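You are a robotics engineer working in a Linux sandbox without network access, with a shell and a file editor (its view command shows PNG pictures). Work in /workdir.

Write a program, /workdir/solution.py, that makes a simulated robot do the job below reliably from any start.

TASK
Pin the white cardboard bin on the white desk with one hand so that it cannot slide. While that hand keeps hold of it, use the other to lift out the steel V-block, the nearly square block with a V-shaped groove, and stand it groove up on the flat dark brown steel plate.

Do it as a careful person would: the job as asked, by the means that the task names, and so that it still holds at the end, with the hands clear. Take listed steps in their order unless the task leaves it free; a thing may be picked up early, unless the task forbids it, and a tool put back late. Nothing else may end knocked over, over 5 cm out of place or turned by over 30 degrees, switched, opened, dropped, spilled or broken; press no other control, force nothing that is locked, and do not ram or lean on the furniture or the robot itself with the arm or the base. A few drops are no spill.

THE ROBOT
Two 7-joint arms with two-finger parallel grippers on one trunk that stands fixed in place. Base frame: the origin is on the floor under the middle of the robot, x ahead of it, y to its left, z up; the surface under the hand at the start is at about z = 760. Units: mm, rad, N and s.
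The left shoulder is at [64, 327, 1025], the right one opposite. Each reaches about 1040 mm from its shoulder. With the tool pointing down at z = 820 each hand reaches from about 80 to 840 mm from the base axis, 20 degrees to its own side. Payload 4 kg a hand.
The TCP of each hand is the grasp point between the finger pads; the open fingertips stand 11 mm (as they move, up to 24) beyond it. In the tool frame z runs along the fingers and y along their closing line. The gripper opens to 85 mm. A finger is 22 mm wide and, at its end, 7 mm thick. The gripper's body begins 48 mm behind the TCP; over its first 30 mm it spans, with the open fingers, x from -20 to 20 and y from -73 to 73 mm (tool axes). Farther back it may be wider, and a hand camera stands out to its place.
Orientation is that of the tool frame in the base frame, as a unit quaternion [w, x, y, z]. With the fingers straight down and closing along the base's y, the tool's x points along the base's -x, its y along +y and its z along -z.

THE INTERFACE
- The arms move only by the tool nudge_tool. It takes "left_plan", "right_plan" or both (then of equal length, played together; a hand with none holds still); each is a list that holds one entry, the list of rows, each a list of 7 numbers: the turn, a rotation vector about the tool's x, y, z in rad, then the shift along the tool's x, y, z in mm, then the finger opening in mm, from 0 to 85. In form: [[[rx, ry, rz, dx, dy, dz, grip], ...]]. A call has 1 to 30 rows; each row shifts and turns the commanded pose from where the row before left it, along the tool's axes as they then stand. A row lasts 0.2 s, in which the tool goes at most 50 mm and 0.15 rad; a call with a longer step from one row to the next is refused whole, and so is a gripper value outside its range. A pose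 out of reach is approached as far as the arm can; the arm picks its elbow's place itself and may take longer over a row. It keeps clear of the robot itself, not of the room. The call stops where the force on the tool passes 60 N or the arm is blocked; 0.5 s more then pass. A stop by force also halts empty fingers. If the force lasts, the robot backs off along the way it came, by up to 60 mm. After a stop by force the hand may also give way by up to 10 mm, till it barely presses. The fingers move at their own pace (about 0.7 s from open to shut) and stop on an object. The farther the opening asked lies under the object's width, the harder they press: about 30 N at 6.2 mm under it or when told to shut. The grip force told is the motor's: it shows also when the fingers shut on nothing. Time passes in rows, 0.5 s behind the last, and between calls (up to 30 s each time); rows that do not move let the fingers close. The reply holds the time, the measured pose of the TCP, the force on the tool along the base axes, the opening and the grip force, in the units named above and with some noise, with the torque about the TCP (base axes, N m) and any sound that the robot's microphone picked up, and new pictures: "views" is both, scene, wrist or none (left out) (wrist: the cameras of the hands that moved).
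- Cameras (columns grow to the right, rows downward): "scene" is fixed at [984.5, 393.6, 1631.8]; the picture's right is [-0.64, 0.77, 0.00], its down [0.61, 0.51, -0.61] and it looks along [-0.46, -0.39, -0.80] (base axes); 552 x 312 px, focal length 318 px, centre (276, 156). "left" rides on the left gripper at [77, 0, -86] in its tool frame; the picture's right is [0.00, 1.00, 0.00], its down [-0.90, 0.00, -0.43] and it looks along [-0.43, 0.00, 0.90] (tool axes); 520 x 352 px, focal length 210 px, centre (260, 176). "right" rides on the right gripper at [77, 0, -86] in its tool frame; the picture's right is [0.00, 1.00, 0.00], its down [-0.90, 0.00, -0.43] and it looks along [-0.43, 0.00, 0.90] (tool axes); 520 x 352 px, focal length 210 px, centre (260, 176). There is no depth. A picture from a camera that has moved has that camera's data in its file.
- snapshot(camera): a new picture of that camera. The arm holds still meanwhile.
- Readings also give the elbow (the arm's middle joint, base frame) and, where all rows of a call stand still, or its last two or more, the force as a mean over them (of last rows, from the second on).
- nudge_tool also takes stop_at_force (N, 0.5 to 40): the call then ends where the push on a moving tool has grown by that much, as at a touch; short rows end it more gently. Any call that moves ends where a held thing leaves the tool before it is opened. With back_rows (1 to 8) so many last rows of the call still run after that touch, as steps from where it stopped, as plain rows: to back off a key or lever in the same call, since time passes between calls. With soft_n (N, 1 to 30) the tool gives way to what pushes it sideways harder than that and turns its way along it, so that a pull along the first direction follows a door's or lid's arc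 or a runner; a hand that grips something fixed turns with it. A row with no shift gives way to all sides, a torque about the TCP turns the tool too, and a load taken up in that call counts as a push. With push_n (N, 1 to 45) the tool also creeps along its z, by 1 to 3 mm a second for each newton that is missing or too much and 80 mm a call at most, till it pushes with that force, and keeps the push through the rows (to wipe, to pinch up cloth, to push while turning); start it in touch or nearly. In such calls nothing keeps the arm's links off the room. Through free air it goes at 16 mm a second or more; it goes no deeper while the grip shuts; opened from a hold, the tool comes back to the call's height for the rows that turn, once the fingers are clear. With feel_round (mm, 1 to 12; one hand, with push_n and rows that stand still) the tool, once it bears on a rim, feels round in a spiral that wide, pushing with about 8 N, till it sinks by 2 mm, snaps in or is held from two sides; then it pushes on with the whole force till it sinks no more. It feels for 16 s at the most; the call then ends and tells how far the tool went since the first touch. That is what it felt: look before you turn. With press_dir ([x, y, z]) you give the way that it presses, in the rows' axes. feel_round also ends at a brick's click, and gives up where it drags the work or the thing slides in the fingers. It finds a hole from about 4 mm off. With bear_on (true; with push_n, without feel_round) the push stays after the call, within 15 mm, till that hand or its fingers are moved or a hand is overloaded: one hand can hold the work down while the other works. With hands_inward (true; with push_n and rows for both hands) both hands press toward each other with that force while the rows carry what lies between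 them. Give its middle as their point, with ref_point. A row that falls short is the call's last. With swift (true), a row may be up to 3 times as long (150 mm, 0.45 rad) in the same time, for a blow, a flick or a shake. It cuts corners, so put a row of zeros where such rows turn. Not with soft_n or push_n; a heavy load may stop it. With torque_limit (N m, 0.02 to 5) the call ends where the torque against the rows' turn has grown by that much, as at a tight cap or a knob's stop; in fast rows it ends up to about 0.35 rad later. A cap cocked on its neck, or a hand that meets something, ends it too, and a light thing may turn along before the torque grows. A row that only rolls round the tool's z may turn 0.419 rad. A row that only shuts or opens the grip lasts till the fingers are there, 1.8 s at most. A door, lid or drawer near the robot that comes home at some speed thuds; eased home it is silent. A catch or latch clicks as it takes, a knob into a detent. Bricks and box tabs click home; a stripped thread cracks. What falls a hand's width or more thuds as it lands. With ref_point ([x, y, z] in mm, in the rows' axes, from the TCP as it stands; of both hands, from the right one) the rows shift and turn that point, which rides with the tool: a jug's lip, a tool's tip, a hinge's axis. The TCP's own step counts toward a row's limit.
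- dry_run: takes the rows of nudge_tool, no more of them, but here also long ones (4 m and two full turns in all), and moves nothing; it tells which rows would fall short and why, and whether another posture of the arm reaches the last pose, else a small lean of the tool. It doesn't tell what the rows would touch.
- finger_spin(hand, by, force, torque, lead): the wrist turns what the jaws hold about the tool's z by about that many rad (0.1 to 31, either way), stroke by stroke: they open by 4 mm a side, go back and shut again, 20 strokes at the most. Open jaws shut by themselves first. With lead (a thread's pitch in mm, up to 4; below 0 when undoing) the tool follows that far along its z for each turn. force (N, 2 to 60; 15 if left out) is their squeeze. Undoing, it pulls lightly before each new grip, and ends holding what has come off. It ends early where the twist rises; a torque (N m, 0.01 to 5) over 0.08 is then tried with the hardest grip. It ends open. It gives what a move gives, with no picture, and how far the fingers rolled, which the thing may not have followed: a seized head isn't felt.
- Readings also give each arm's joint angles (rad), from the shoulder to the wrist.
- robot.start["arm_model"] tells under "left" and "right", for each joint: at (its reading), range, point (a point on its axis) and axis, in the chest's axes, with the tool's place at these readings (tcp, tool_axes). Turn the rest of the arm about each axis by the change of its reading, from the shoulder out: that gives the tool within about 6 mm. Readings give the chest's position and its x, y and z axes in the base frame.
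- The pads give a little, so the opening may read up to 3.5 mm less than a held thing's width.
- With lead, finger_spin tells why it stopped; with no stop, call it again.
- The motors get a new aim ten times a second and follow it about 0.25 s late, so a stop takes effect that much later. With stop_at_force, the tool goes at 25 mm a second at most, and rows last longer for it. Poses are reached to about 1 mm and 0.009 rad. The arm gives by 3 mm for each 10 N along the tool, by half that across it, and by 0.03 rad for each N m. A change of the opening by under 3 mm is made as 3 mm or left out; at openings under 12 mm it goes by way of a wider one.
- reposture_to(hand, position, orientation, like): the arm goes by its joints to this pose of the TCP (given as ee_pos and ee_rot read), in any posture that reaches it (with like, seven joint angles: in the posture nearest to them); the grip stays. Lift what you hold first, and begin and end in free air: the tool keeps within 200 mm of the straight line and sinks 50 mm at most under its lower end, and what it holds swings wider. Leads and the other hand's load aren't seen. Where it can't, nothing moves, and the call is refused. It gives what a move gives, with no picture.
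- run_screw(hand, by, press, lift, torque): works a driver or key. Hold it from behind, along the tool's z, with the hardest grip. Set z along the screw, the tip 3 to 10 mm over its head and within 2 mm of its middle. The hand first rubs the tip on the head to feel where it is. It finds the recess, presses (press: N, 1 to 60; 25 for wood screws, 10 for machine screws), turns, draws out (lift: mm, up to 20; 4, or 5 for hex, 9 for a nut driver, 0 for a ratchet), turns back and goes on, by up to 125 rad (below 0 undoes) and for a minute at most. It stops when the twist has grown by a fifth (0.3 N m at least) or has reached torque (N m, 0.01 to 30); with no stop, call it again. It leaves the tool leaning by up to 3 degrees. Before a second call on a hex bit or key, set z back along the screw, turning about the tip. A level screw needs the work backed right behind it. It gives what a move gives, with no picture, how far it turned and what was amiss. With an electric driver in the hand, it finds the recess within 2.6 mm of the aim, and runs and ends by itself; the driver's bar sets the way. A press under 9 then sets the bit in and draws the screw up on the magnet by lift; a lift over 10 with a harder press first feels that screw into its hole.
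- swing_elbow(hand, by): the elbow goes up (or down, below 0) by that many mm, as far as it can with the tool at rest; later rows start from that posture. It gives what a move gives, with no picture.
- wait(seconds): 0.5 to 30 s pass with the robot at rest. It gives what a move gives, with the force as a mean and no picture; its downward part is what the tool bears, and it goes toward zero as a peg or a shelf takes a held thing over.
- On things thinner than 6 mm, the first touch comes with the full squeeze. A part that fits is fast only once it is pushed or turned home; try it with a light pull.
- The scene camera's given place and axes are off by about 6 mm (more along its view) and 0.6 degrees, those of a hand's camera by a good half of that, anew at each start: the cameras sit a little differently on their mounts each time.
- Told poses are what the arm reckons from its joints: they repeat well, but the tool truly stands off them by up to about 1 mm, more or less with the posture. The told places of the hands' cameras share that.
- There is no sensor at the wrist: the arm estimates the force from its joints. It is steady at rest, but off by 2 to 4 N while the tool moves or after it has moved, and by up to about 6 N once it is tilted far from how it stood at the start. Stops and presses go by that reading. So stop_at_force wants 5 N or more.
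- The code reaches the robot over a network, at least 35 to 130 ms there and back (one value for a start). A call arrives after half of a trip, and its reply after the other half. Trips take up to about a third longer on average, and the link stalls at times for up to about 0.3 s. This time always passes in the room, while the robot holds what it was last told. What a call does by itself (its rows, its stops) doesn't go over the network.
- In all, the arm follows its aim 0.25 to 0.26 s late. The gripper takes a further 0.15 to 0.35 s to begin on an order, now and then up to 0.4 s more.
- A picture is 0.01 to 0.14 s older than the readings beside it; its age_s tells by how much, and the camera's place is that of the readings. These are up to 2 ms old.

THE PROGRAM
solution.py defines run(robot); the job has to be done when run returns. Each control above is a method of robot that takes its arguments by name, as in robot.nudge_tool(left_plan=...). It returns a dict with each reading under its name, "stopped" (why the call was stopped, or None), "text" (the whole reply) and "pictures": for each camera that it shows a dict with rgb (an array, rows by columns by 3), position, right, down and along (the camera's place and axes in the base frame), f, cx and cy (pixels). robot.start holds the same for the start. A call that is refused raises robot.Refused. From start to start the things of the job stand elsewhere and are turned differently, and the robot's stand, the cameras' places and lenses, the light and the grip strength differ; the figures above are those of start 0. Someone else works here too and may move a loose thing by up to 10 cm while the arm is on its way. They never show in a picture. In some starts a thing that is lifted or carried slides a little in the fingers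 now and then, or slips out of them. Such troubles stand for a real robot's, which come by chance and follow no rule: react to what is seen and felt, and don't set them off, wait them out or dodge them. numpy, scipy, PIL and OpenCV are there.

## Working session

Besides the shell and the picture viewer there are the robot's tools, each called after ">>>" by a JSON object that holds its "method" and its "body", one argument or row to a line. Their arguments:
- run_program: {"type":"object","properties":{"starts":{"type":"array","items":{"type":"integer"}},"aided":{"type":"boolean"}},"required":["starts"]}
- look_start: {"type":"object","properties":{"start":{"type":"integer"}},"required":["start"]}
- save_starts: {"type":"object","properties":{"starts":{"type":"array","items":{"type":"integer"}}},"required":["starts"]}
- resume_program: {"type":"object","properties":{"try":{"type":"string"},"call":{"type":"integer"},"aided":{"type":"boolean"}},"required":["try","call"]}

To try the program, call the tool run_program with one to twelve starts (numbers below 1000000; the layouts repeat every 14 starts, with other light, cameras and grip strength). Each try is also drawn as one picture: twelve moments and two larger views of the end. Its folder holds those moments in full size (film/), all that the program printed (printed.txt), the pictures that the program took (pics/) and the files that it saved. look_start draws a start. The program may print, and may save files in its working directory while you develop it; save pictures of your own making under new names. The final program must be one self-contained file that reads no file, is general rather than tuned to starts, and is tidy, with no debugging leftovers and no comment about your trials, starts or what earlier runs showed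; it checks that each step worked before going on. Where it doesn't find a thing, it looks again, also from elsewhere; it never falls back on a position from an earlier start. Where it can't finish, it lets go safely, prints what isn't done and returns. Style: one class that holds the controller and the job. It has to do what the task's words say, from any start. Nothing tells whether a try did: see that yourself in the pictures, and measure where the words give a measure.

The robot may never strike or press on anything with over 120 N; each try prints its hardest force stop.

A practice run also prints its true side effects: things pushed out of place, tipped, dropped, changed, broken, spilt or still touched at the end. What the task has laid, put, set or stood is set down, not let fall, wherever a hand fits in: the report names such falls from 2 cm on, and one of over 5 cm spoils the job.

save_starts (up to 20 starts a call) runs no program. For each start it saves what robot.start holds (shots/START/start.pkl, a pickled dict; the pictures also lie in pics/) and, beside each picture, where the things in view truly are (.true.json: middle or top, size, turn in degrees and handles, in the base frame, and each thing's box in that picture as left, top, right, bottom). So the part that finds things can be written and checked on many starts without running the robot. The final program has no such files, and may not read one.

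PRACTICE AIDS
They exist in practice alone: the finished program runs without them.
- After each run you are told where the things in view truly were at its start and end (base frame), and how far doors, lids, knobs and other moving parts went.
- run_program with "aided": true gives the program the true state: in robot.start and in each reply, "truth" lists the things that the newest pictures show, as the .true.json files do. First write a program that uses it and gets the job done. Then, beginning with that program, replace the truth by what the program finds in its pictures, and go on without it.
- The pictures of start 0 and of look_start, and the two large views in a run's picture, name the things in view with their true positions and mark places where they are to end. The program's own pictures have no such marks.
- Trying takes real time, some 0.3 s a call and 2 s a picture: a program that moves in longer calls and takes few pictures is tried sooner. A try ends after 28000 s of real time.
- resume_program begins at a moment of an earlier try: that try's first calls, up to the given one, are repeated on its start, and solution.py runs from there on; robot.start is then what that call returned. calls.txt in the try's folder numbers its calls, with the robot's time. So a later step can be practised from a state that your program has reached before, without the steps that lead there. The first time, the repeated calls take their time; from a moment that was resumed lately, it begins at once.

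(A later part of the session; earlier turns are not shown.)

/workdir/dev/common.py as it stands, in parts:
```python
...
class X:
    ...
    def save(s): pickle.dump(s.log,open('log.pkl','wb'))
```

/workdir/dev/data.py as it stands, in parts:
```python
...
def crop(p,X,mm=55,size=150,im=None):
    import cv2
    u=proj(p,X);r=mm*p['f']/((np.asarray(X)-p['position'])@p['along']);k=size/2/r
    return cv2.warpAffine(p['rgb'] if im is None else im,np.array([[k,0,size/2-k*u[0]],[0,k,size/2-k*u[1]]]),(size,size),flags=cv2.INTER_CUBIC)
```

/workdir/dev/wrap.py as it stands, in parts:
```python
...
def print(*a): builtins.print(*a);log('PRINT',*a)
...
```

>>> {"method": "run_program", "body": {
  "starts": [200,201,202,203,204,205,206,207,208,209,210,211]
}}

```text
start 200: the program ran to its end; ended at 143 s after 51 calls; force stops 0; side effects: none; picture: runs/022_start200/film.png
truly, at the start (base frame, mm): lot bin middle [681.0, 333.0, 805.0], turned 105.0 degrees; vee block middle [728.0, 402.0, 781.0], turned 38.0 degrees; steel plate middle [603.0, -70.0, 763.0], turned 25.0 degrees; strap clamp middle [583.0, 376.0, 771.0], turned -149.0 degrees
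truly, at the end (base frame, mm): lot bin middle [682.0, 334.0, 805.0], turned 105.0 degrees; vee block middle [603.0, -72.0, 784.0], turned 15.0 degrees; steel plate middle [603.0, -70.0, 763.0], turned 25.0 degrees; strap clamp middle [584.0, 377.0, 771.0], turned -149.0 degrees; shop towel middle [716.0, -365.0, 764.0], its own corners [[597.0, -284.0, 761.0], [596.0, -291.0, 762.0], [603.0, -290.0, 764.0], [608.0, -286.0, 765.0]], 27% lying open; chuck jaw middle [637.0, 243.0, 781.0], turned 1.0 degrees; strap clamp middle [784.0, 351.0, 771.0], turned -158.0 degrees
The V-block stands groove up on the plate.

start 201: the program ran to its end; ended at 159 s after 51 calls; force stops 0; side effects: none; picture: runs/022_start201/film.png
truly, at the start (base frame, mm): lot bin middle [684.0, 247.0, 805.0], turned -69.0 degrees; vee block middle [645.0, 174.0, 781.0], turned -135.0 degrees; steel plate middle [791.0, -195.0, 763.0], turned 126.0 degrees; chuck jaw middle [575.0, 286.0, 781.0], turned -4.0 degrees; strap clamp middle [585.0, 219.0, 771.0], turned 28.0 degrees; chuck jaw middle [719.0, 342.0, 781.0], turned -173.0 degrees
truly, at the end (base frame, mm): lot bin middle [685.0, 248.0, 805.0], turned -69.0 degrees; vee block middle [744.0, -171.0, 784.0], turned -45.0 degrees; steel plate middle [791.0, -195.0, 763.0], turned 126.0 degrees; chuck jaw middle [576.0, 288.0, 781.0], turned -4.0 degrees; strap clamp middle [585.0, 221.0, 771.0], turned 28.0 degrees; chuck jaw middle [719.0, 344.0, 781.0], turned -173.0 degrees; shop towel middle [716.0, -416.0, 764.0], its own corners [[597.0, -334.0, 761.0], [596.0, -341.0, 762.0], [603.0, -340.0, 764.0], [608.0, -336.0, 765.0]], 27% lying open; strap clamp middle [787.0, 217.0, 771.0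], turned 38.0 degrees
The V-block stands groove up on the plate.

start 202: the program ran to its end; ended at 177 s after 64 calls; force stops 0; side effects: none; picture: runs/022_start202/film.png
truly, at the start (base frame, mm): lot bin middle [835.0, 110.0, 805.0], turned 101.0 degrees; vee block middle [886.0, 175.0, 781.0], turned 35.0 degrees; steel plate middle [787.0, -164.0, 763.0], turned 85.0 degrees
truly, at the end (base frame, mm): lot bin middle [835.0, 110.0, 805.0], turned 101.0 degrees; vee block middle [787.0, -167.0, 784.0], turned -15.0 degrees; steel plate middle [787.0, -164.0, 763.0], turned 85.0 degrees; shop towel middle [766.0, -416.0, 764.0], its own corners [[647.0, -334.0, 761.0], [646.0, -341.0, 762.0], [653.0, -340.0, 764.0], [658.0, -336.0, 765.0]], 27% lying open; strap clamp middle [740.0, 158.0, 771.0], turned -152.0 degrees
The V-block stands groove up on the plate.

start 203: the program ran to its end; ended at 190 s after 66 calls; force stops 0; side effects: none; picture: runs/022_start203/film.png
truly, at the start (base frame, mm): lot bin middle [879.0, 71.0, 805.0], turned -46.0 degrees; vee block middle [871.0, -12.0, 781.0], turned -113.0 degrees; steel plate middle [789.0, -287.0, 763.0], turned 5.0 degrees; chuck jaw middle [763.0, 66.0, 781.0], turned 19.0 degrees; strap clamp middle [798.0, 7.0, 771.0], turned 51.0 degrees; shop towel middle [766.0, -466.0, 764.0], its own corners [[647.0, -384.0, 761.0], [646.0, -391.0, 762.0], [653.0, -390.0, 764.0], [658.0, -386.0, 765.0]], 27% lying open
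truly, at the end (base frame, mm): lot bin middle [879.0, 71.0, 805.0], turned -47.0 degrees; vee block middle [733.0, -273.0, 784.0], turned -120.0 degrees; steel plate middle [789.0, -287.0, 763.0], turned 5.0 degrees; shop towel middle [766.0, -466.0, 764.0], its own corners [[647.0, -384.0, 761.0], [646.0, -391.0, 762.0], [653.0, -390.0, 764.0], [658.0, -386.0, 765.0]], 27% lying open
The V-block stands groove up on the plate.

start 204: the program ran to its end; ended at 191 s after 67 calls; force stops 0; side effects: none; picture: runs/022_start204/film.png
truly, at the start (base frame, mm): lot bin middle [788.0, 234.0, 805.0], turned -10.0 degrees; vee block middle [831.0, 163.0, 781.0], turned -76.0 degrees; steel plate middle [684.0, -125.0, 763.0], turned 131.0 degrees
truly, at the end (base frame, mm): lot bin middle [788.0, 234.0, 805.0], turned -10.0 degrees; vee block middle [688.0, -126.0, 784.0], turned -90.0 degrees; steel plate middle [684.0, -125.0, 763.0], turned 131.0 degrees; chuck jaw middle [724.0, 313.0, 781.0], turned -114.0 degrees; chuck jaw middle [698.0, 161.0, 781.0], turned 55.0 degrees; shop towel middle [766.0, -366.0, 764.0], its own corners [[647.0, -284.0, 761.0], [646.0, -291.0, 762.0], [653.0, -290.0, 764.0], [658.0, -286.0, 765.0]], 27% lying open; strap clamp middle [761.0, 134.0, 771.0], turned 87.0 degrees; strap clamp middle [867.0, 305.0, 771.0], turned 97.0 degrees
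The V-block stands groove up on the plate.

start 205: the program ran to its end; ended at 191 s after 64 calls; force stops 0; side effects: none; picture: runs/022_start205/film.png
truly, at the start (base frame, mm): lot bin middle [907.0, 170.0, 805.0], turned 99.0 degrees; vee block middle [960.0, 234.0, 781.0], turned 33.0 degrees; steel plate middle [689.0, -91.0, 763.0], turned -166.0 degrees
truly, at the end (base frame, mm): lot bin middle [907.0, 171.0, 805.0], turned 99.0 degrees; vee block middle [691.0, -91.0, 784.0], turned -15.0 degrees; steel plate middle [689.0, -91.0, 763.0], turned -166.0 degrees; shop towel middle [766.0, -415.0, 764.0], its own corners [[647.0, -334.0, 761.0], [646.0, -341.0, 762.0], [653.0, -340.0, 764.0], [658.0, -336.0, 765.0]], 27% lying open; strap clamp middle [814.0, 223.0, 771.0], turned -154.0 degrees
The V-block stands groove up on the plate.

start 206: the program ran to its end; ended at 173 s after 64 calls; force stops 0; side effects: none; picture: runs/022_start206/film.png
truly, at the start (base frame, mm): lot bin middle [746.0, 174.0, 805.0], turned -10.0 degrees; vee block middle [788.0, 102.0, 781.0], turned -77.0 degrees; steel plate middle [856.0, -160.0, 763.0], turned 98.0 degrees; chuck jaw middle [656.0, 101.0, 781.0], turned 55.0 degrees; strap clamp middle [718.0, 75.0, 771.0], turned 87.0 degrees; shop towel middle [816.0, -366.0, 764.0], its own corners [[697.0, -284.0, 761.0], [696.0, -291.0, 762.0], [703.0, -290.0, 764.0], [708.0, -286.0, 765.0]], 27% lying open; chuck jaw middle [683.0, 253.0, 781.0], turned -115.0 degrees
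truly, at the end (base frame, mm): lot bin middle [747.0, 175.0, 805.0], turned -11.0 degrees; vee block middle [857.0, -160.0, 784.0], turned -105.0 degrees; steel plate middle [856.0, -160.0, 763.0], turned 98.0 degrees; chuck jaw middle [684.0, 254.0, 781.0], turned -115.0 degrees; chuck jaw middle [656.0, 102.0, 781.0], turned 55.0 degrees; shop towel middle [816.0, -366.0, 764.0], its own corners [[697.0, -284.0, 761.0], [696.0, -291.0, 762.0], [703.0, -290.0, 764.0], [708.0, -286.0, 765.0]], 27% lying open; strap clamp middle [827.0, 245.0, 771.0], turned 96.0 degrees; strap clamp middle [718.0, 75.0, 771.0], turned 87.0 degrees
The V-block stands groove up on the plate.

start 207: the program ran to its end; ended at 175 s after 55 calls; force stops 0; side effects: none; picture: runs/022_start207/film.png
truly, at the start (base frame, mm): lot bin middle [594.0, 183.0, 805.0], turned 152.0 degrees; vee block middle [575.0, 264.0, 781.0], turned 86.0 degrees; steel plate middle [765.0, -227.0, 763.0], turned 165.0 degrees; strap clamp middle [497.0, 140.0, 771.0], turned -101.0 degrees; chuck jaw middle [631.0, 88.0, 781.0], turned 48.0 degrees; strap clamp middle [651.0, 269.0, 771.0], turned -110.0 degrees; shop towel middle [466.0, -416.0, 764.0], its own corners [[347.0, -334.0, 761.0], [346.0, -341.0, 762.0], [353.0, -340.0, 764.0], [358.0, -336.0, 765.0]], 27% lying open
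truly, at the end (base frame, mm): lot bin middle [594.0, 183.0, 805.0], turned 152.0 degrees; vee block middle [765.0, -228.0, 784.0], turned -45.0 degrees; steel plate middle [765.0, -227.0, 763.0], turned 165.0 degrees; strap clamp middle [650.0, 269.0, 771.0], turned -110.0 degrees; shop towel middle [466.0, -416.0, 764.0], its own corners [[347.0, -334.0, 761.0], [346.0, -341.0, 762.0], [353.0, -340.0, 764.0], [358.0, -336.0, 765.0]], 27% lying open; chuck jaw middle [702.0, 225.0, 781.0], turned -142.0 degrees; strap clamp middle [497.0, 139.0, 771.0], turned -101.0 degrees; chuck jaw middle [631.0, 88.0, 781.0], turned 48.0 degrees
The V-block stands groove up on the plate.

start 208: the program ran to its end; ended at 204 s after 72 calls; force stops 0; side effects: none; picture: runs/022_start208/film.png
truly, at the start (base frame, mm): lot bin middle [661.0, 201.0, 805.0], turned -87.0 degrees; vee block middle [601.0, 144.0, 781.0], turned -154.0 degrees; steel plate middle [754.0, -208.0, 763.0], turned 140.0 degrees; shop towel middle [466.0, -416.0, 764.0], its own corners [[347.0, -334.0, 761.0], [346.0, -341.0, 762.0], [353.0, -340.0, 764.0], [358.0, -336.0, 765.0]], 27% lying open; chuck jaw middle [570.0, 273.0, 781.0], turned -22.0 degrees; strap clamp middle [558.0, 206.0, 771.0], turned 10.0 degrees
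truly, at the end (base frame, mm): lot bin middle [662.0, 199.0, 805.0], turned -88.0 degrees; vee block middle [755.0, -208.0, 784.0], turned 90.0 degrees; steel plate middle [754.0, -208.0, 763.0], turned 140.0 degrees; chuck jaw middle [571.0, 272.0, 781.0], turned -22.0 degrees; strap clamp middle [559.0, 205.0, 771.0], turned 10.0 degrees; shop towel middle [466.0, -416.0, 764.0], its own corners [[347.0, -334.0, 761.0], [346.0, -341.0, 762.0], [353.0, -340.0, 764.0], [358.0, -336.0, 765.0]], 27% lying open; chuck jaw middle [726.0, 279.0, 781.0], turned 168.0 degrees; strap clamp middle [748.0, 137.0, 771.0], turned 19.0 degrees
The V-block stands groove up on the plate.

start 209: the program ran to its end; ended at 211 s after 79 calls; force stops 0; side effects: none; picture: runs/022_start209/film.png
truly, at the start (base frame, mm): lot bin middle [787.0, 153.0, 805.0], turned 19.0 degrees; vee block middle [859.0, 112.0, 781.0], turned -47.0 degrees; steel plate middle [366.0, -205.0, 763.0], turned 153.0 degrees; shop towel middle [466.0, -416.0, 764.0], its own corners [[347.0, -334.0, 761.0], [346.0, -341.0, 762.0], [353.0, -340.0, 764.0], [358.0, -336.0, 765.0]], 27% lying open; chuck jaw middle [693.0, 191.0, 781.0], turned -85.0 degrees
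truly, at the end (base frame, mm): lot bin middle [788.0, 153.0, 805.0], turned 19.0 degrees; vee block middle [367.0, -204.0, 784.0], turned 15.0 degrees; steel plate middle [366.0, -205.0, 763.0], turned 153.0 degrees; shop towel middle [466.0, -416.0, 764.0], its own corners [[347.0, -334.0, 761.0], [346.0, -341.0, 762.0], [353.0, -340.0, 764.0], [358.0, -336.0, 765.0]], 27% lying open; chuck jaw middle [693.0, 190.0, 781.0], turned -85.0 degrees; strap clamp middle [822.0, 253.0, 771.0], turned 126.0 degrees
The V-block stands groove up on the plate.

start 210: the program ran to its end; ended at 145 s after 53 calls; force stops 0; side effects: none; picture: runs/022_start210/film.png
truly, at the start (base frame, mm): lot bin middle [771.0, 147.0, 805.0], turned 95.0 degrees; vee block middle [829.0, 206.0, 781.0], turned 29.0 degrees; steel plate middle [413.0, -201.0, 763.0], turned 107.0 degrees; strap clamp middle [682.0, 205.0, 771.0], turned -158.0 degrees
truly, at the end (base frame, mm): lot bin middle [771.0, 147.0, 805.0], turned 95.0 degrees; vee block middle [411.0, -204.0, 784.0], turned -75.0 degrees; steel plate middle [413.0, -201.0, 763.0], turned 107.0 degrees; shop towel middle [466.0, -416.0, 764.0], its own corners [[347.0, -334.0, 761.0], [346.0, -341.0, 762.0], [353.0, -340.0, 764.0], [358.0, -336.0, 765.0]], 27% lying open; strap clamp middle [682.0, 205.0, 771.0], turned -158.0 degrees; chuck jaw middle [711.0, 65.0, 781.0], turned -9.0 degrees
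The V-block stands groove up on the plate.

start 211: the program ran to its end; ended at 142 s after 51 calls; force stops 0; side effects: none; picture: runs/022_start211/film.png
truly, at the start (base frame, mm): lot bin middle [698.0, 69.0, 805.0], turned -13.0 degrees; vee block middle [737.0, -5.0, 781.0], turned -80.0 degrees; steel plate middle [723.0, -259.0, 763.0], turned -6.0 degrees; chuck jaw middle [639.0, 151.0, 781.0], turned -117.0 degrees; chuck jaw middle [604.0, 1.0, 781.0], turned 52.0 degrees; strap clamp middle [665.0, -29.0, 771.0], turned 84.0 degrees
truly, at the end (base frame, mm): lot bin middle [698.0, 68.0, 805.0], turned -13.0 degrees; vee block middle [724.0, -259.0, 784.0], turned -89.0 degrees; steel plate middle [723.0, -259.0, 763.0], turned -6.0 degrees; chuck jaw middle [639.0, 150.0, 781.0], turned -117.0 degrees; shop towel middle [766.0, -466.0, 764.0], its own corners [[647.0, -384.0, 761.0], [646.0, -391.0, 762.0], [653.0, -390.0, 764.0], [658.0, -386.0, 765.0]], 27% lying open; strap clamp middle [781.0, 134.0, 771.0], turned 93.0 degrees
The V-block stands groove up on the plate.
```

View /workdir/runs/022_start209/film.png

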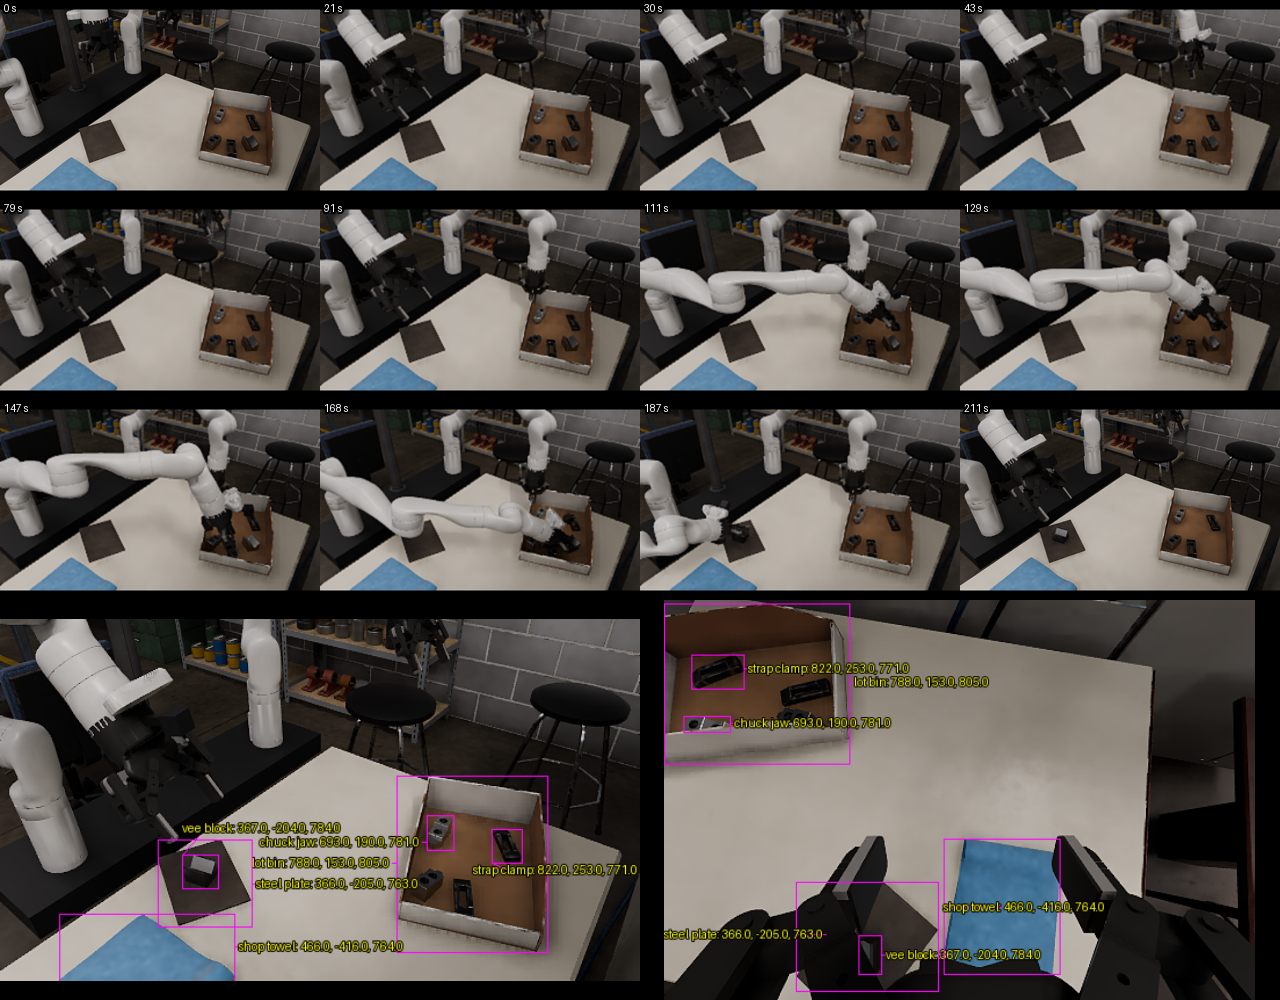

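```bash
cd /workdir && ls runs/022_start209 runs/022_start209/film runs/022_start209/pics | head -80; cat runs/022_start209/calls.txt | cut -c1-200
```

```text
runs/022_start209:
calls.txt
film
film.png
pics
printed.txt
solution.py

runs/022_start209/film:
00_0s.png
01_21s.png
02_30s.png
03_43s.png
04_79s.png
05_91s.png
06_111s.png
07_129s.png
08_147s.png
09_168s.png
10_187s.png
11_211s.png

runs/022_start209/pics:
000_left.json
000_left.png
000_right.json
000_right.png
000_scene.json
000_scene.png
001_left.json
001_left.png
004_left.json
004_left.png
005_right.json
005_right.png
008_right.json
008_right.png
009_scene.json
009_scene.png
010_left.json
010_left.png
011_right.json
011_right.png
013_right.json
013_right.png
017_left.json
017_left.png
020_left.json
020_left.png
022_left.json
022_left.png
025_left.json
025_left.png
033_left.json
033_left.png
042_right.json
042_right.png
053_right.json
053_right.png
056_right.json
056_right.png
059_right.json
059_right.png
069_right.json
069_right.png
072_right.json
072_right.png
076_right.json
076_right.png
085_right.json
085_right.png
092_right.json
092_right.png
094_right.json
094_right.png
1 0.1 s snapshot
2 10.4 s reposture_to
3 10.5 s snapshot
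4 10.8 s snapshot
5 21.5 s reposture_to
6 21.6 s snapshot
7 21.9 s snapshot
8 22.1 s snapshot
9 22.3 s snapshot
10 25.8 s nudge_tool
11 26.0 s snapshot
12 30.5 s nudge_tool
13 33.9 s nudge_tool
14 34.1 s snapshot
15 37.2 s nudge_tool
16 37.4 s snapshot
17 39.9 s nudge_tool
18 40.1 s snapshot
19 42.6 s nudge_tool
20 42.9 s snapshot
21 73.7 s nudge_tool
22 74.5 s reposture_to
23 78.8 s reposture_to
24 84.2 s nudge_tool
25 84.5 s snapshot
26 86.2 s nudge_tool
27 89.1 s nudge_tool
28 90.6 s nudge_tool
29 92.0 s nudge_tool
30 99.1 s nudge_tool
31 100.3 s swing_elbow
32 100.4 s snapshot
33 102.5 s nudge_tool
34 104.5 s nudge_tool
35 107.0 s nudge_tool
36 108.7 s nudge_tool
37 111.0 s nudge_tool
38 112.2 s nudge_tool
39 113.3 s nudge_tool
40 115.1 s nudge_tool
41 115.3 s snapshot
42 118.0 s nudge_tool
43 118.2 s snapshot
44 128.9 s nudge_tool
45 129.1 s snapshot
46 130.4 s nudge_tool
47 132.4 s nudge_tool
48 134.9 s nudge_tool
49 136.9 s nudge_tool
50 138.9 s nudge_tool
51 140.1 s nudge_tool
52 141.4 s nudge_tool
53 143.2 s nudge_tool
54 143.3 s snapshot
55 146.7 s nudge_tool
56 146.8 s snapshot
57 158.6 s nudge_tool
58 159.9 s swing_elbow
59 160.0 s snapshot
60 161.3 s nudge_tool
61 163.4 s nudge_tool
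62 166.0 s nudge_tool
63 167.7 s nudge_tool
64 170.2 s nudge_tool
65 177.2 s nudge_tool
66 177.4 s snapshot
67 181.5 s nudge_tool
68 182.7 s nudge_tool
69 183.9 s nudge_tool
70 185.4 s nudge_tool
71 186.8 s nudge_tool
72 187.0 s snapshot
73 190.2 s nudge_tool
74 190.3 s snapshot
75 200.8 s nudge_tool
76 202.1 s nudge_tool
77 203.6 s nudge_tool
78 205.2 s nudge_tool
79 210.7 s nudge_tool
```

```bash
cd /workdir && cat src/f_job.py
```

```text
# ---------------------------------------------------------------- the controller and the job

class Job:
    """Drives both arms. A step that goes wrong raises RuntimeError, and the job is begun afresh."""

    def __init__(self, robot):
        self.robot = robot
        self.state = robot.start
        self.grip = dict.fromkeys(SIDE, FULL_OPENING)
        self.swivel = dict.fromkeys(SIDE)
        self.camera_error = dict.fromkeys(SIDE, np.zeros(3))
        self.scene = Scene(None, None, np.zeros((0, 3)))
        self.block = None
        self.pinner = None
        self.failed = []

    def run(self):
        trouble = None
        for _ in range(5):
            try:
                self.get_ready()
                self.survey()
                self.pin_bin()
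                self.move_block(OTHER[self.pinner])
                print("The V-block stands groove up on the plate.")
                return
            except (RuntimeError, self.robot.Refused) as error:
                trouble = error
                print(f"Letting go, because {trouble}.")
            finally:
                self.let_go()
        print(f"Not done: the V-block has not been stood groove up on the plate, because {trouble}.")

    # Readings and pictures.

    def frame(self, hand):
        axes = Rotation.from_quat(np.roll(self.state[f"{hand}_ee_rot"], -1)).as_matrix()
        return np.array(self.state[f"{hand}_ee_pos"]), axes

    def pose(self, hand):
        tcp, axes = self.frame(hand)
        return np.r_[tcp, np.arctan2(axes[0, 1], -axes[1, 1]), np.arctan2(axes[2, 0], -axes[2, 2])]

    def joints(self, hand):
        return np.array(self.state[f"{hand}_joint angles"])

    def opening(self, hand):
        return self.state[f"{hand}_opening"]

    def other_arm(self, hand):
        return arm_balls(OTHER[hand], self.joints(OTHER[hand]))

    def elbow_is_out(self, hand, swivel):
        """False if an elbow that is meant to be swung out has drifted over the top to the inner side."""
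        shoulder, elbow, wrist = arm_chain(hand, self.joints(hand))[0][1::2]
        return swivel == ELBOW_UP or SIDE[hand] * np.cross(wrist - shoulder, elbow - shoulder)[2] > 0

    def holds_block(self, hand):
        return self.grip[hand] == 0 and self.opening(hand) > 30

    def view(self, camera, picture=None):
        """A camera's picture, a new one unless given, with the robot itself masked out."""
        picture = picture or self.robot.snapshot(camera=camera)["pictures"][camera]
        cube, solids = grid(*[[-1, 1]] * 3), []
        for hand in SIDE:
            tcp, axes = self.frame(hand)
            middles, halves = gripper_boxes(self.opening(hand))
            corners = middles[:, None] + halves[:, None] * cube
            solids += list(tcp + np.vstack([corners, corners * [1, -1, 1]]) @ axes.T)
            if hand != camera:
                limbs = arm_balls(hand, self.joints(hand))[:, None] + 0.8 * BALL_RADII[:, None, None] * cube
                solids += list(limbs[len(HAND_BALLS) - 3:])
        shift = -self.frame(camera)[1] @ self.camera_error[camera] if camera in SIDE else 0.0
        return make_view(picture, shift, solids)

    # Motions.

    def play(self, hand, steps, **options):
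        """Runs steps (turn and shift) with the present grip; True if nothing stopped them."""
        rows = np.c_[steps, np.full(len(steps), self.grip[hand])].tolist()
        for first in range(0, len(rows), 30):
            self.state = self.robot.nudge_tool(**{f"{hand}_plan": [rows[first:first + 30]]}, **options)
            if self.state["stopped"]:
                return False
        return True

    def move(self, hand, corners, stride=35.0, **options):
        """Moves through one or more poses, stride mm a row; True if the hand gets to the last."""
        corners = np.vstack([self.pose(hand), corners])
        turn = corners[1, 3] - corners[0, 3]
        corners[1:, 3] += wrap(turn) - turn
        (tcp, axes), steps = self.frame(hand), []
        for start, end, length in zip(corners, corners[1:], path_length(corners)):
            for pose in np.linspace(start, end, int(length / stride) + 2)[1:]:
                turn = Rotation.from_matrix(axes.T @ tool_axes(pose)).as_rotvec()
                turn *= min(1, 0.149 / (norm(turn) + 1e-9))
                steps.append(np.r_[turn, (pose[:3] - tcp) @ axes])
                tcp, axes = pose[:3], axes @ Rotation.from_rotvec(turn).as_matrix()
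        return self.play(hand, steps, **options) and norm(self.pose(hand)[:3] - tcp) < 20

    def set_grip(self, hand, opening):
        opening = min(opening, FULL_OPENING)
        if opening != self.grip[hand]:
            self.grip[hand] = opening
            self.play(hand, np.zeros((1, 6)))

    def path_to(self, hand, end, loaded=False):
        return find_path(self.scene, hand, self.joints(hand), self.pose(hand), end, self.other_arm(hand), loaded)

    def go_to(self, hand, end):
        """Takes the empty hand through free air to a pose; False if it finds no way there."""
        if norm(self.pose(hand)[:3] - end[:3]) < 3 and norm(wrap(self.pose(hand)[3:] - end[3:])) < 0.03:
            return True
        path = self.path_to(hand, end)
        if path is None:
            return False
        arrived = self.move(hand, path)
        if self.state["stopped"]:
            raise RuntimeError(f"the {hand} arm was stopped on its way")
        return arrived

    def travel(self, hand, *ends):
        """Goes to the first of the poses that there is a path to, if need be by way of the rest pose."""
        if not any(self.go_to(hand, end) for end in ends):
            self.rest(hand, self.swivel[hand], self.other_arm(hand))
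            if not any(self.go_to(hand, end) for end in ends):
                raise RuntimeError(f"the {hand} arm has no clear path")

    def rise(self, hand):
        """Lifts the hand straight up, out of the bin if it is in there."""
        pose = self.pose(hand)
        if pose[2] < HOVER_Z - 5:
            self.move(hand, at_height(pose, min(hover_poses(self.scene, pose)[2], HOVER_Z)), 15)

    def take_posture(self, hand, pose, swivel, tries=5):
        """Goes to a pose by the joints. The robot's search for a way may need more than one try."""
        turn = np.roll(Rotation.from_matrix(tool_axes(pose)).as_quat(), 1)
        try:
            self.state = self.robot.reposture_to(hand=hand, position=pose[:3].tolist(), orientation=turn.tolist(),
                                                 like=arm_posture(hand, pose, swivel).tolist())
        except self.robot.Refused:
            if tries == 1:
                raise
            self.take_posture(hand, pose, swivel, tries - 1)
        if self.state["stopped"]:
            raise RuntimeError(f"the {hand} arm was stopped on its way")
        self.swivel[hand] = swivel

    def rest(self, hand, swivel, other_arm=None):
        """Parks the hand out of the other arm's way, with the elbow at the given swivel."""
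        pose = rest_pose(hand, other_arm)
        if not self.go_to(hand, pose):
            raise RuntimeError(f"the {hand} arm has no clear path")
        if np.abs(wrap(arm_posture(hand, pose, swivel) - self.joints(hand))).max() > 0.1:
            self.take_posture(hand, pose, swivel)

    def hover(self, hand, pose, swivel):
        """Goes to a pose above the work, and brings the elbow, which paths let drift, to its swivel."""
        if not (swivel == self.swivel[hand] and self.go_to(hand, pose) and self.elbow_is_out(hand, swivel)):
            self.rest(hand, swivel, self.other_arm(hand))
            self.travel(hand, pose)
        lack = arm_chain(hand, arm_posture(hand, pose, swivel))[0][3, 2] - self.state[f"{hand}_elbow"][2]
        if swivel == ELBOW_OUT and self.elbow_is_out(hand, swivel) and abs(lack) > 12:
            self.state = self.robot.swing_elbow(hand=hand, by=float(lack))

    def look_at(self, hand, spot, height, views=()):
        """A view of a spot on the desk from above, from another side than the given views."""
        self.travel(hand, *look_poses(hand, self.swivel[hand], self.pose(hand), np.r_[spot[:2], DESK_Z],
                                      height, self.other_arm(hand), views))
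        return self.view(hand)

    # Finding the things.

    def get_ready(self):
        """Raises both hands over the desk, and calibrates their cameras on their own finger pads."""
        def in_tool_frame(hand):
            (tcp, axes), view = self.frame(hand), make_view(self.robot.snapshot(camera=hand)["pictures"][hand])
            return view._replace(origin=(view.origin - tcp) @ axes, axes=axes.T @ view.axes)

        for hand in SIDE:
            if self.swivel[hand] is None:
                views = [in_tool_frame(hand)]
                self.take_posture(hand, rest_pose(hand), ELBOW_OUT)
                views.append(in_tool_frame(hand))
                offsets = grid(*[np.arange(-10.5, 11, 1.5)] * 3, [0])
                fit = best_fit(views, pads_model(self.opening(hand)), offsets, np.array([1.5, 1.5, 1.5, 0]))
                self.camera_error[hand] = fit.place[:3]
            self.rest(hand, ELBOW_OUT)

    def find(self, thing, overview):
        """Looks at the likeliest spots in turn; returns the thing's place, the hand and its view."""
        spots, views = grid(np.arange(250, 1101, 18), np.arange(-540, 541, 18), [DESK_Z]), []
        for elsewhere in grid([750, 450], [0, 300, -300]):
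            rough = locate(thing, overview + views, spots, 18)
            spot = rough.place if rough and rough.share > 0.2 else elsewhere
            hand = "left" if spot[1] > 0 else "right"
            self.travel(OTHER[hand], rest_pose(OTHER[hand]))
            for _ in range(2):
                views.append(self.look_at(hand, spot, 380, views))
                fit = locate(thing, views[-1:], spots_around(spot, 120, 10), 10)
                if fit and fit.share > thing.least_share:
                    return fit.place[[0, 1, 3]], hand, views[-1]
            spots = spots[norm(spots[:, :2] - spot[:2]) > 80]
        raise RuntimeError(f"the {thing.name} was not found")

    def find_block(self, hand, spot, reach, views):
        """Adds views of a spot, and searches ever farther from it, till the block is clearly seen; or None."""
        while True:
            if len(views) > 1:
                block, lead = locate_block(views, self.scene, spots_around(spot, reach, 5))
                if lead > 45 or len(views) > 4:
                    return block
                reach += 0 if block else 45
            views.append(self.look_at(hand, spot, 270, views))

    def survey(self):
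        """Finds plate, bin and block, and measures what else lies in the bin."""
        overview = [self.view(camera) for camera in ("scene", *SIDE)]
        plate = self.find(PLATE, overview)[0]
        place, hand, first = self.find(BIN, overview)
        views = [first]
        for _ in range(3):
            views.append(self.look_at(hand, place, 310, views[1:]))
        self.scene = Scene(relocate(BIN, views, place, 9).place[[0, 1, 3]], plate, self.scene.parts)
        block = self.find_block(hand, place, 185, views)
        for spot in ([self.block.centre] if self.block else []) + [plate, (plate + place) / 2]:
            if block is None:
                hand = "left" if spot[1] > 0 else "right"
                self.travel(OTHER[hand], rest_pose(OTHER[hand]))
                block = self.find_block(hand, spot, 185, [])
        if block is None:
            raise RuntimeError("the V-block was not found")
        self.block = block
        self.scene = self.scene._replace(parts=measure_parts(views, self.scene.bin, block))

    # Pinning the bin.

    def pin_bin(self):
        """Pinches the rim of a wall, where it leaves the other hand room, and presses the bin down."""
        plan = best_plan(self.scene, self.block)
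        if plan is None:
            raise RuntimeError("the hands can't reach bin, block and plate together")
        hand = OTHER[plan.picker]
        self.travel(hand, rest_pose(hand))
        self.rest(plan.picker, ELBOW_OUT, pinning_arm(plan))
        self.rest(hand, plan.pin_swivel)
        self.hover(hand, at_height(plan.pin, HOVER_Z), plan.pin_swivel)
        self.pinner = hand
        if relocate(BIN, [self.view(hand)], self.scene.bin, 3).share < 0.2:
            raise RuntimeError("the bin is no longer where it was")
        self.set_grip(hand, PIN_OPENING)
        if not self.move(hand, plan.pin, stop_at_force=TOUCH_FORCE):
            raise RuntimeError("the hand met something on its way to the bin's rim")
        self.set_grip(hand, 0)
        self.check_pin()
        self.play(hand, np.zeros((4, 6)), push_n=PIN_FORCE, bear_on=True,
                  press_dir=(-self.frame(hand)[1][2]).tolist())
        if self.state[f"{hand}_ft_force"][2] < PIN_FORCE / 3:
            raise RuntimeError("the hand doesn't bear on the bin")

    def check_pin(self):
        if not 1 < self.opening(self.pinner) < 12:
            raise RuntimeError("the bin's wall is not between the fingers")

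    # Moving the block.

    def move_block(self, hand):
        """Moves the block, as often as it takes, till it has been set down on the plate and stands there."""
        for _ in range(20):
            transfers = all_transfers(self.scene, self.block, hand, self.other_arm(hand), self.failed,
                                      self.swivel[hand])
            if not transfers:
                raise RuntimeError("the V-block is out of the free hand's reach")
            transfer = transfers[0]
            set_down, grasp = False, self.aim(hand, transfer)
            if grasp is None or not self.take_hold(hand, grasp, transfer.opening):
                self.failed.append(transfer)
            elif transfer.kind == "drag":
                self.drag(hand, transfer)
            elif transfer.kind == "slide":
                self.slide(hand, transfer)
            else:
                set_down = self.carry(hand, transfer)
            self.release(hand)
            self.follow_block(hand)
            if set_down and stands_on_plate(self.scene, self.block):
                return
        raise RuntimeError("the V-block could not be brought to the plate")

    def aim(self, hand, transfer):
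        """Goes above the block; returns the grasp as corrected from there, or None if the block is gone."""
        self.hover(hand, hover_poses(self.scene, transfer.grasp), transfer.swivel)
        seen = confirm_block([self.view(hand)], self.block)
        if seen is None:
            return None
        turn, offset = seen.axes @ self.block.axes.T, transfer.grasp[:3] - self.block.centre
        self.block = seen
        return np.r_[seen.centre + turn @ offset, transfer.grasp[3:] + [np.arctan2(turn[1, 0], turn[0, 0]), 0]]

    def take_hold(self, hand, grasp, opening):
        """Grips the block or, with no opening, sets the fingertips on it; True if it is felt there."""
        self.check_pin()
        self.set_grip(hand, opening)
        if not self.move(hand, [at_height(grasp, self.pose(hand)[2]), at_height(grasp, grasp[2] + 45)], 15):
            return False
        if opening == 0:
            touched = not self.move(hand, at_height(grasp, grasp[2] - 20), 3, stop_at_force=TOUCH_FORCE)
            return touched and self.pose(hand)[2] < grasp[2] + 6
        self.move(hand, grasp, stop_at_force=TOUCH_FORCE)
        if self.pose(hand)[2] > grasp[2] + 6:
            return False
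        self.set_grip(hand, 0)
        self.block = squared(self.block, grasp)
        return self.holds_block(hand) and self.opening(hand) < opening - FINGER_PLAY + 4

    def shift_block(self, hand, corners, stride, **options):
        """Moves the hand and keeps track of the block in it; True if nothing stopped the hand."""
        start = self.pose(hand)
        free = self.move(hand, corners, stride, **options)
        self.block = carried(self.block, start, self.pose(hand))
        if not free:
            self.play(hand, np.zeros((3, 6)))
        return free

    def drag(self, hand, transfer):
        """Presses on the block's top and draws it to where the fingers fit beside it."""
        corners = np.tile(self.pose(hand), (5, 1))
        corners[-1, :2] += transfer.release[:2] - transfer.grasp[:2]
        self.shift_block(hand, corners, 4, push_n=DRAG_FORCE, press_dir=(-self.frame(hand)[1][2]).tolist())
        self.failed.append(transfer)

    def slide(self, hand, transfer):
        """Slides the block over its support, then turns it there."""
        corners = np.tile(self.pose(hand), (4, 1))
        corners[:3, 2] += 1
        corners[1:, :2] = transfer.release[:2]
        corners[2:, 3] += wrap(transfer.release[3] - corners[0, 3])
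        if not self.shift_block(hand, corners, 8):
            self.failed.append(transfer)

    def carry(self, hand, transfer):
        """Lifts the block, carries it over and sets it down; False if it didn't get there."""
        if not (self.shift_block(hand, hover_poses(self.scene, self.pose(hand)), 15) and self.holds_block(hand)):
            return False
        path = self.path_to(hand, hover_poses(self.scene, transfer.release), True)
        if path is None:
            self.failed.append(transfer)
            return False
        if not (self.shift_block(hand, path, 25) and self.holds_block(hand)):
            return False
        if inside(self.scene.plate, PLATE_HALF, transfer.release[:3]):
            if relocate(PLATE, [self.view(hand)], self.scene.plate, 6).share < 0.3:
                self.shift_block(hand, path[::-1], 25)
                raise RuntimeError("the plate is no longer where it was")
        return self.set_down(hand, transfer.release)

    def set_down(self, hand, pose):
        """Lowers the block to a pose, and on till it is felt to rest; True if it is still held then."""
        below = at_height(pose, pose[2] - 10)
        return not self.shift_block(hand, below, 3, stop_at_force=TOUCH_FORCE) and self.holds_block(hand)

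    def release(self, hand):
        """Opens the hand, once what it holds is resting, and lifts it clear."""
        if self.holds_block(hand) and foot_of(self.block)[2] > PLATE_Z + 12:
            self.set_down(hand, at_height(self.pose(hand), DESK_Z + 30))
        if self.holds_block(hand) or hand == self.pinner:
            self.set_grip(hand, max(PIN_OPENING, self.opening(hand) + FINGER_PLAY))
        self.rise(hand)
        self.set_grip(hand, FULL_OPENING)

    def follow_block(self, hand):
        """Finds the block near where it was last known, and measures the bin or plate under it anew."""
        views = [self.view(hand)]
        block = self.find_block(hand, self.block.centre, 130, views)
        if block is None:
            raise RuntimeError("the V-block was lost from sight")
        self.block = block
        for thing in (BIN, PLATE):
            place = getattr(self.scene, thing.name)
            if inside(place, thing.half, block.centre):
                fit = relocate(thing, views, place, 21)
                if fit.share < thing.least_share:
                    raise RuntimeError(f"the {thing.name} is no longer where it was")
                self.scene = self.scene._replace(**{thing.name: fit.place[[0, 1, 3]]})

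    def let_go(self):
        """Frees the block and then the bin, and parks both hands."""
        for hand in sorted(SIDE, key=lambda each: each == self.pinner):
            try:
                self.release(hand)
                self.travel(hand, rest_pose(hand, self.other_arm(hand)))
            except (RuntimeError, self.robot.Refused) as error:
                print(f"The {hand} hand stays where it is, because {error}.")
        self.pinner = None


def run(robot):
    Job(robot).run()
```

```bash
cd /workdir && cat > dev/ends.py <<'E'
import sys,glob,json,re,numpy as np
from PIL import Image,ImageDraw
run=sys.argv[1]
tiles=[]
for d in sorted(glob.glob(f'runs/{run}_start*')):
    ps=sorted(p for p in glob.glob(d+'/pics/*.png') if 'scene' not in p)
    im=Image.open(ps[-1]).convert('RGB').crop((160,90,360,260)).resize((320,272),Image.LANCZOS)
    a=np.asarray(im).astype(float); a=255*(a/255)**0.6
    im=Image.fromarray(a.astype(np.uint8))
    ImageDraw.Draw(im).text((4,4),d.split('_')[-1],fill=(255,0,0))
    tiles.append(im)
W=4;H=(len(tiles)+3)//4
m=Image.new('RGB',(320*W,272*H))
for i,t in enumerate(tiles): m.paste(t,(320*(i%W),272*(i//W)))
m.save(f'/tmp/ends_{run}.png')
E
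python dev/ends.py 022; for d in runs/022_*; do echo $d $(cat $d/printed.txt | tr '\n' '|' | cut -c1-200); done
```

```text
runs/022_start200 The V-block stands groove up on the plate.|
runs/022_start201 The V-block stands groove up on the plate.|
runs/022_start202 The V-block stands groove up on the plate.|
runs/022_start203 The V-block stands groove up on the plate.|
runs/022_start204 The V-block stands groove up on the plate.|
runs/022_start205 The V-block stands groove up on the plate.|
runs/022_start206 The V-block stands groove up on the plate.|
runs/022_start207 The V-block stands groove up on the plate.|
runs/022_start208 The V-block stands groove up on the plate.|
runs/022_start209 The V-block stands groove up on the plate.|
runs/022_start210 The V-block stands groove up on the plate.|
runs/022_start211 The V-block stands groove up on the plate.|
```

View /tmp/ends_022.png

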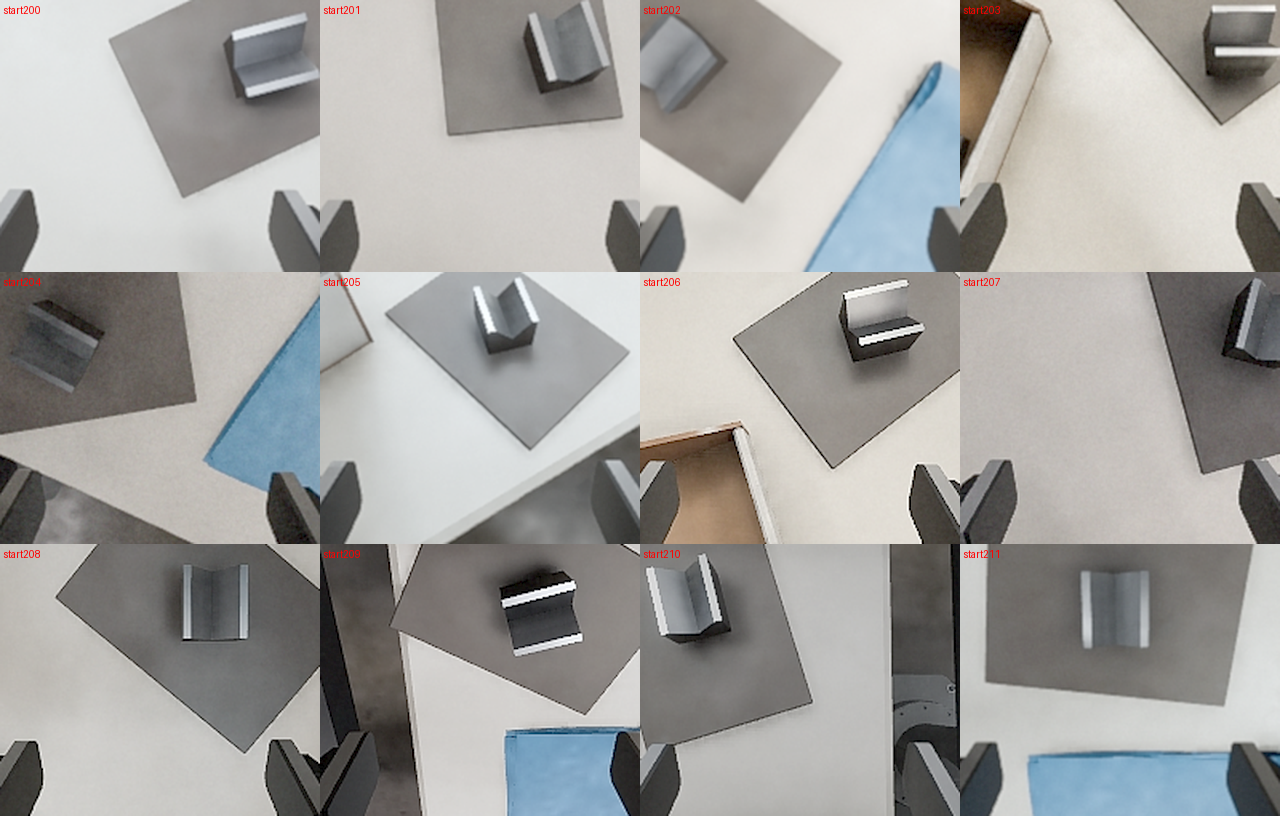

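```bash
cd /workdir && cat > dev/grips.py <<'E'
import sys,glob,json,numpy as np
from PIL import Image,ImageDraw
run=sys.argv[1]
for d in sorted(glob.glob(f'runs/{run}_start*')):
    L=[l.split() for l in open(d+'/calls.txt')]
    t=[float(l[1]) for l in L]; n=[l[3] for l in L]
    out=[];cur=[]
    for i in range(1,len(L)):
        if n[i]=='nudge_tool': cur.append((i+1,t[i]-t[i-1]))
        else:
            if len(cur)>=5 and cur[0][0]>28: out.append(f'{cur[0][0]}:'+' '.join(f'{c[1]:.1f}' for c in cur))
            cur=[]
    print(d[-8:],' | '.join(out))
E
python dev/grips.py 022
cat > dev/strip.py <<'E'
import sys,glob,json,numpy as np
from PIL import Image,ImageDraw
rows=[]
for d in sys.argv[1:]:
    ps=sorted(p for p in glob.glob(f'runs/{d}/pics/*.png') if 'scene' not in p and int(p.split('/')[-1][:3])>36)
    row=[]
    for p in ps[:8]:
        im=Image.open(p).convert('RGB').crop((100,30,420,330)).resize((192,180),Image.LANCZOS)
        a=np.asarray(im).astype(float); im=Image.fromarray((255*(a/255)**0.6).astype(np.uint8))
        ImageDraw.Draw(im).text((4,4),d[-3:]+' '+p.split('/')[-1][:5],fill=(255,0,0)); row.append(im)
    rows.append(row)
m=Image.new('RGB',(192*8,180*len(rows)))
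for j,r in enumerate(rows):
    for i,t in enumerate(r): m.paste(t,(192*i,180*j))
m.save('/tmp/strip.png')
E
python dev/strip.py 022_start202 022_start203 022_start204 022_start205 022_start206 022_start208 022_start209
```

```text
start200 32:1.3 1.7 2.4 1.9 2.2 6.3 | 39:4.4 1.2 1.2 1.5 1.3
start201 32:1.5 2.5 2.3 1.7 2.2 6.4 | 39:4.5 1.2 1.4 1.3 1.4
start202 32:1.3 1.8 2.5 1.9 3.1 1.2 2.2 1.4 | 45:1.3 2.0 2.4 2.0 2.4 5.4 | 52:4.5 1.2 1.2 1.4 1.5
start203 33:1.5 1.9 3.2 1.9 3.2 1.3 2.9 1.3 | 47:1.3 2.1 2.4 1.9 2.5 6.5 | 54:4.8 1.2 2.0 1.4 1.2
start204 33:1.2 1.8 2.3 1.9 3.1 1.2 2.1 1.2 | 48:1.4 2.0 2.3 1.7 2.4 5.0 | 55:4.4 1.1 1.4 1.4 1.2
start205 30:1.3 2.6 2.4 1.9 6.7 1.5 1.0 3.0 1.4 | 45:2.0 1.8 2.5 1.9 2.2 6.9 | 52:4.6 1.2 1.6 2.2 1.4
start206 33:1.3 1.8 2.4 1.9 2.4 1.2 1.9 | 45:1.3 1.8 2.4 2.0 2.2 4.3 | 52:4.6 1.2 1.3 1.5 1.2
start207 35:2.2 1.8 2.5 1.9 2.2 7.1 1.8 | 43:4.2 1.2 1.1 1.4 1.4
start208 32:2.2 1.7 2.4 1.7 2.1 7.8 4.5 1.2 1.3 1.5 | 53:1.3 0.9 2.3 1.7 2.1 3.0 | 60:4.5 1.1 1.2 1.5 1.3
start209 33:2.1 2.0 2.5 1.7 2.3 1.2 1.1 1.8 | 46:1.3 2.0 2.5 2.0 2.0 1.2 1.3 1.8 | 60:1.3 2.1 2.6 1.7 2.5 7.0 | 67:4.1 1.2 1.2 1.5 1.4
start210 33:1.4 1.7 2.4 1.6 2.2 6.9 2.2 | 41:4.4 1.1 1.2 1.3 1.4
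start211 32:1.2 1.8 2.3 1.9 2.1 3.9 | 39:4.4 1.2 1.1 1.4 1.3
```

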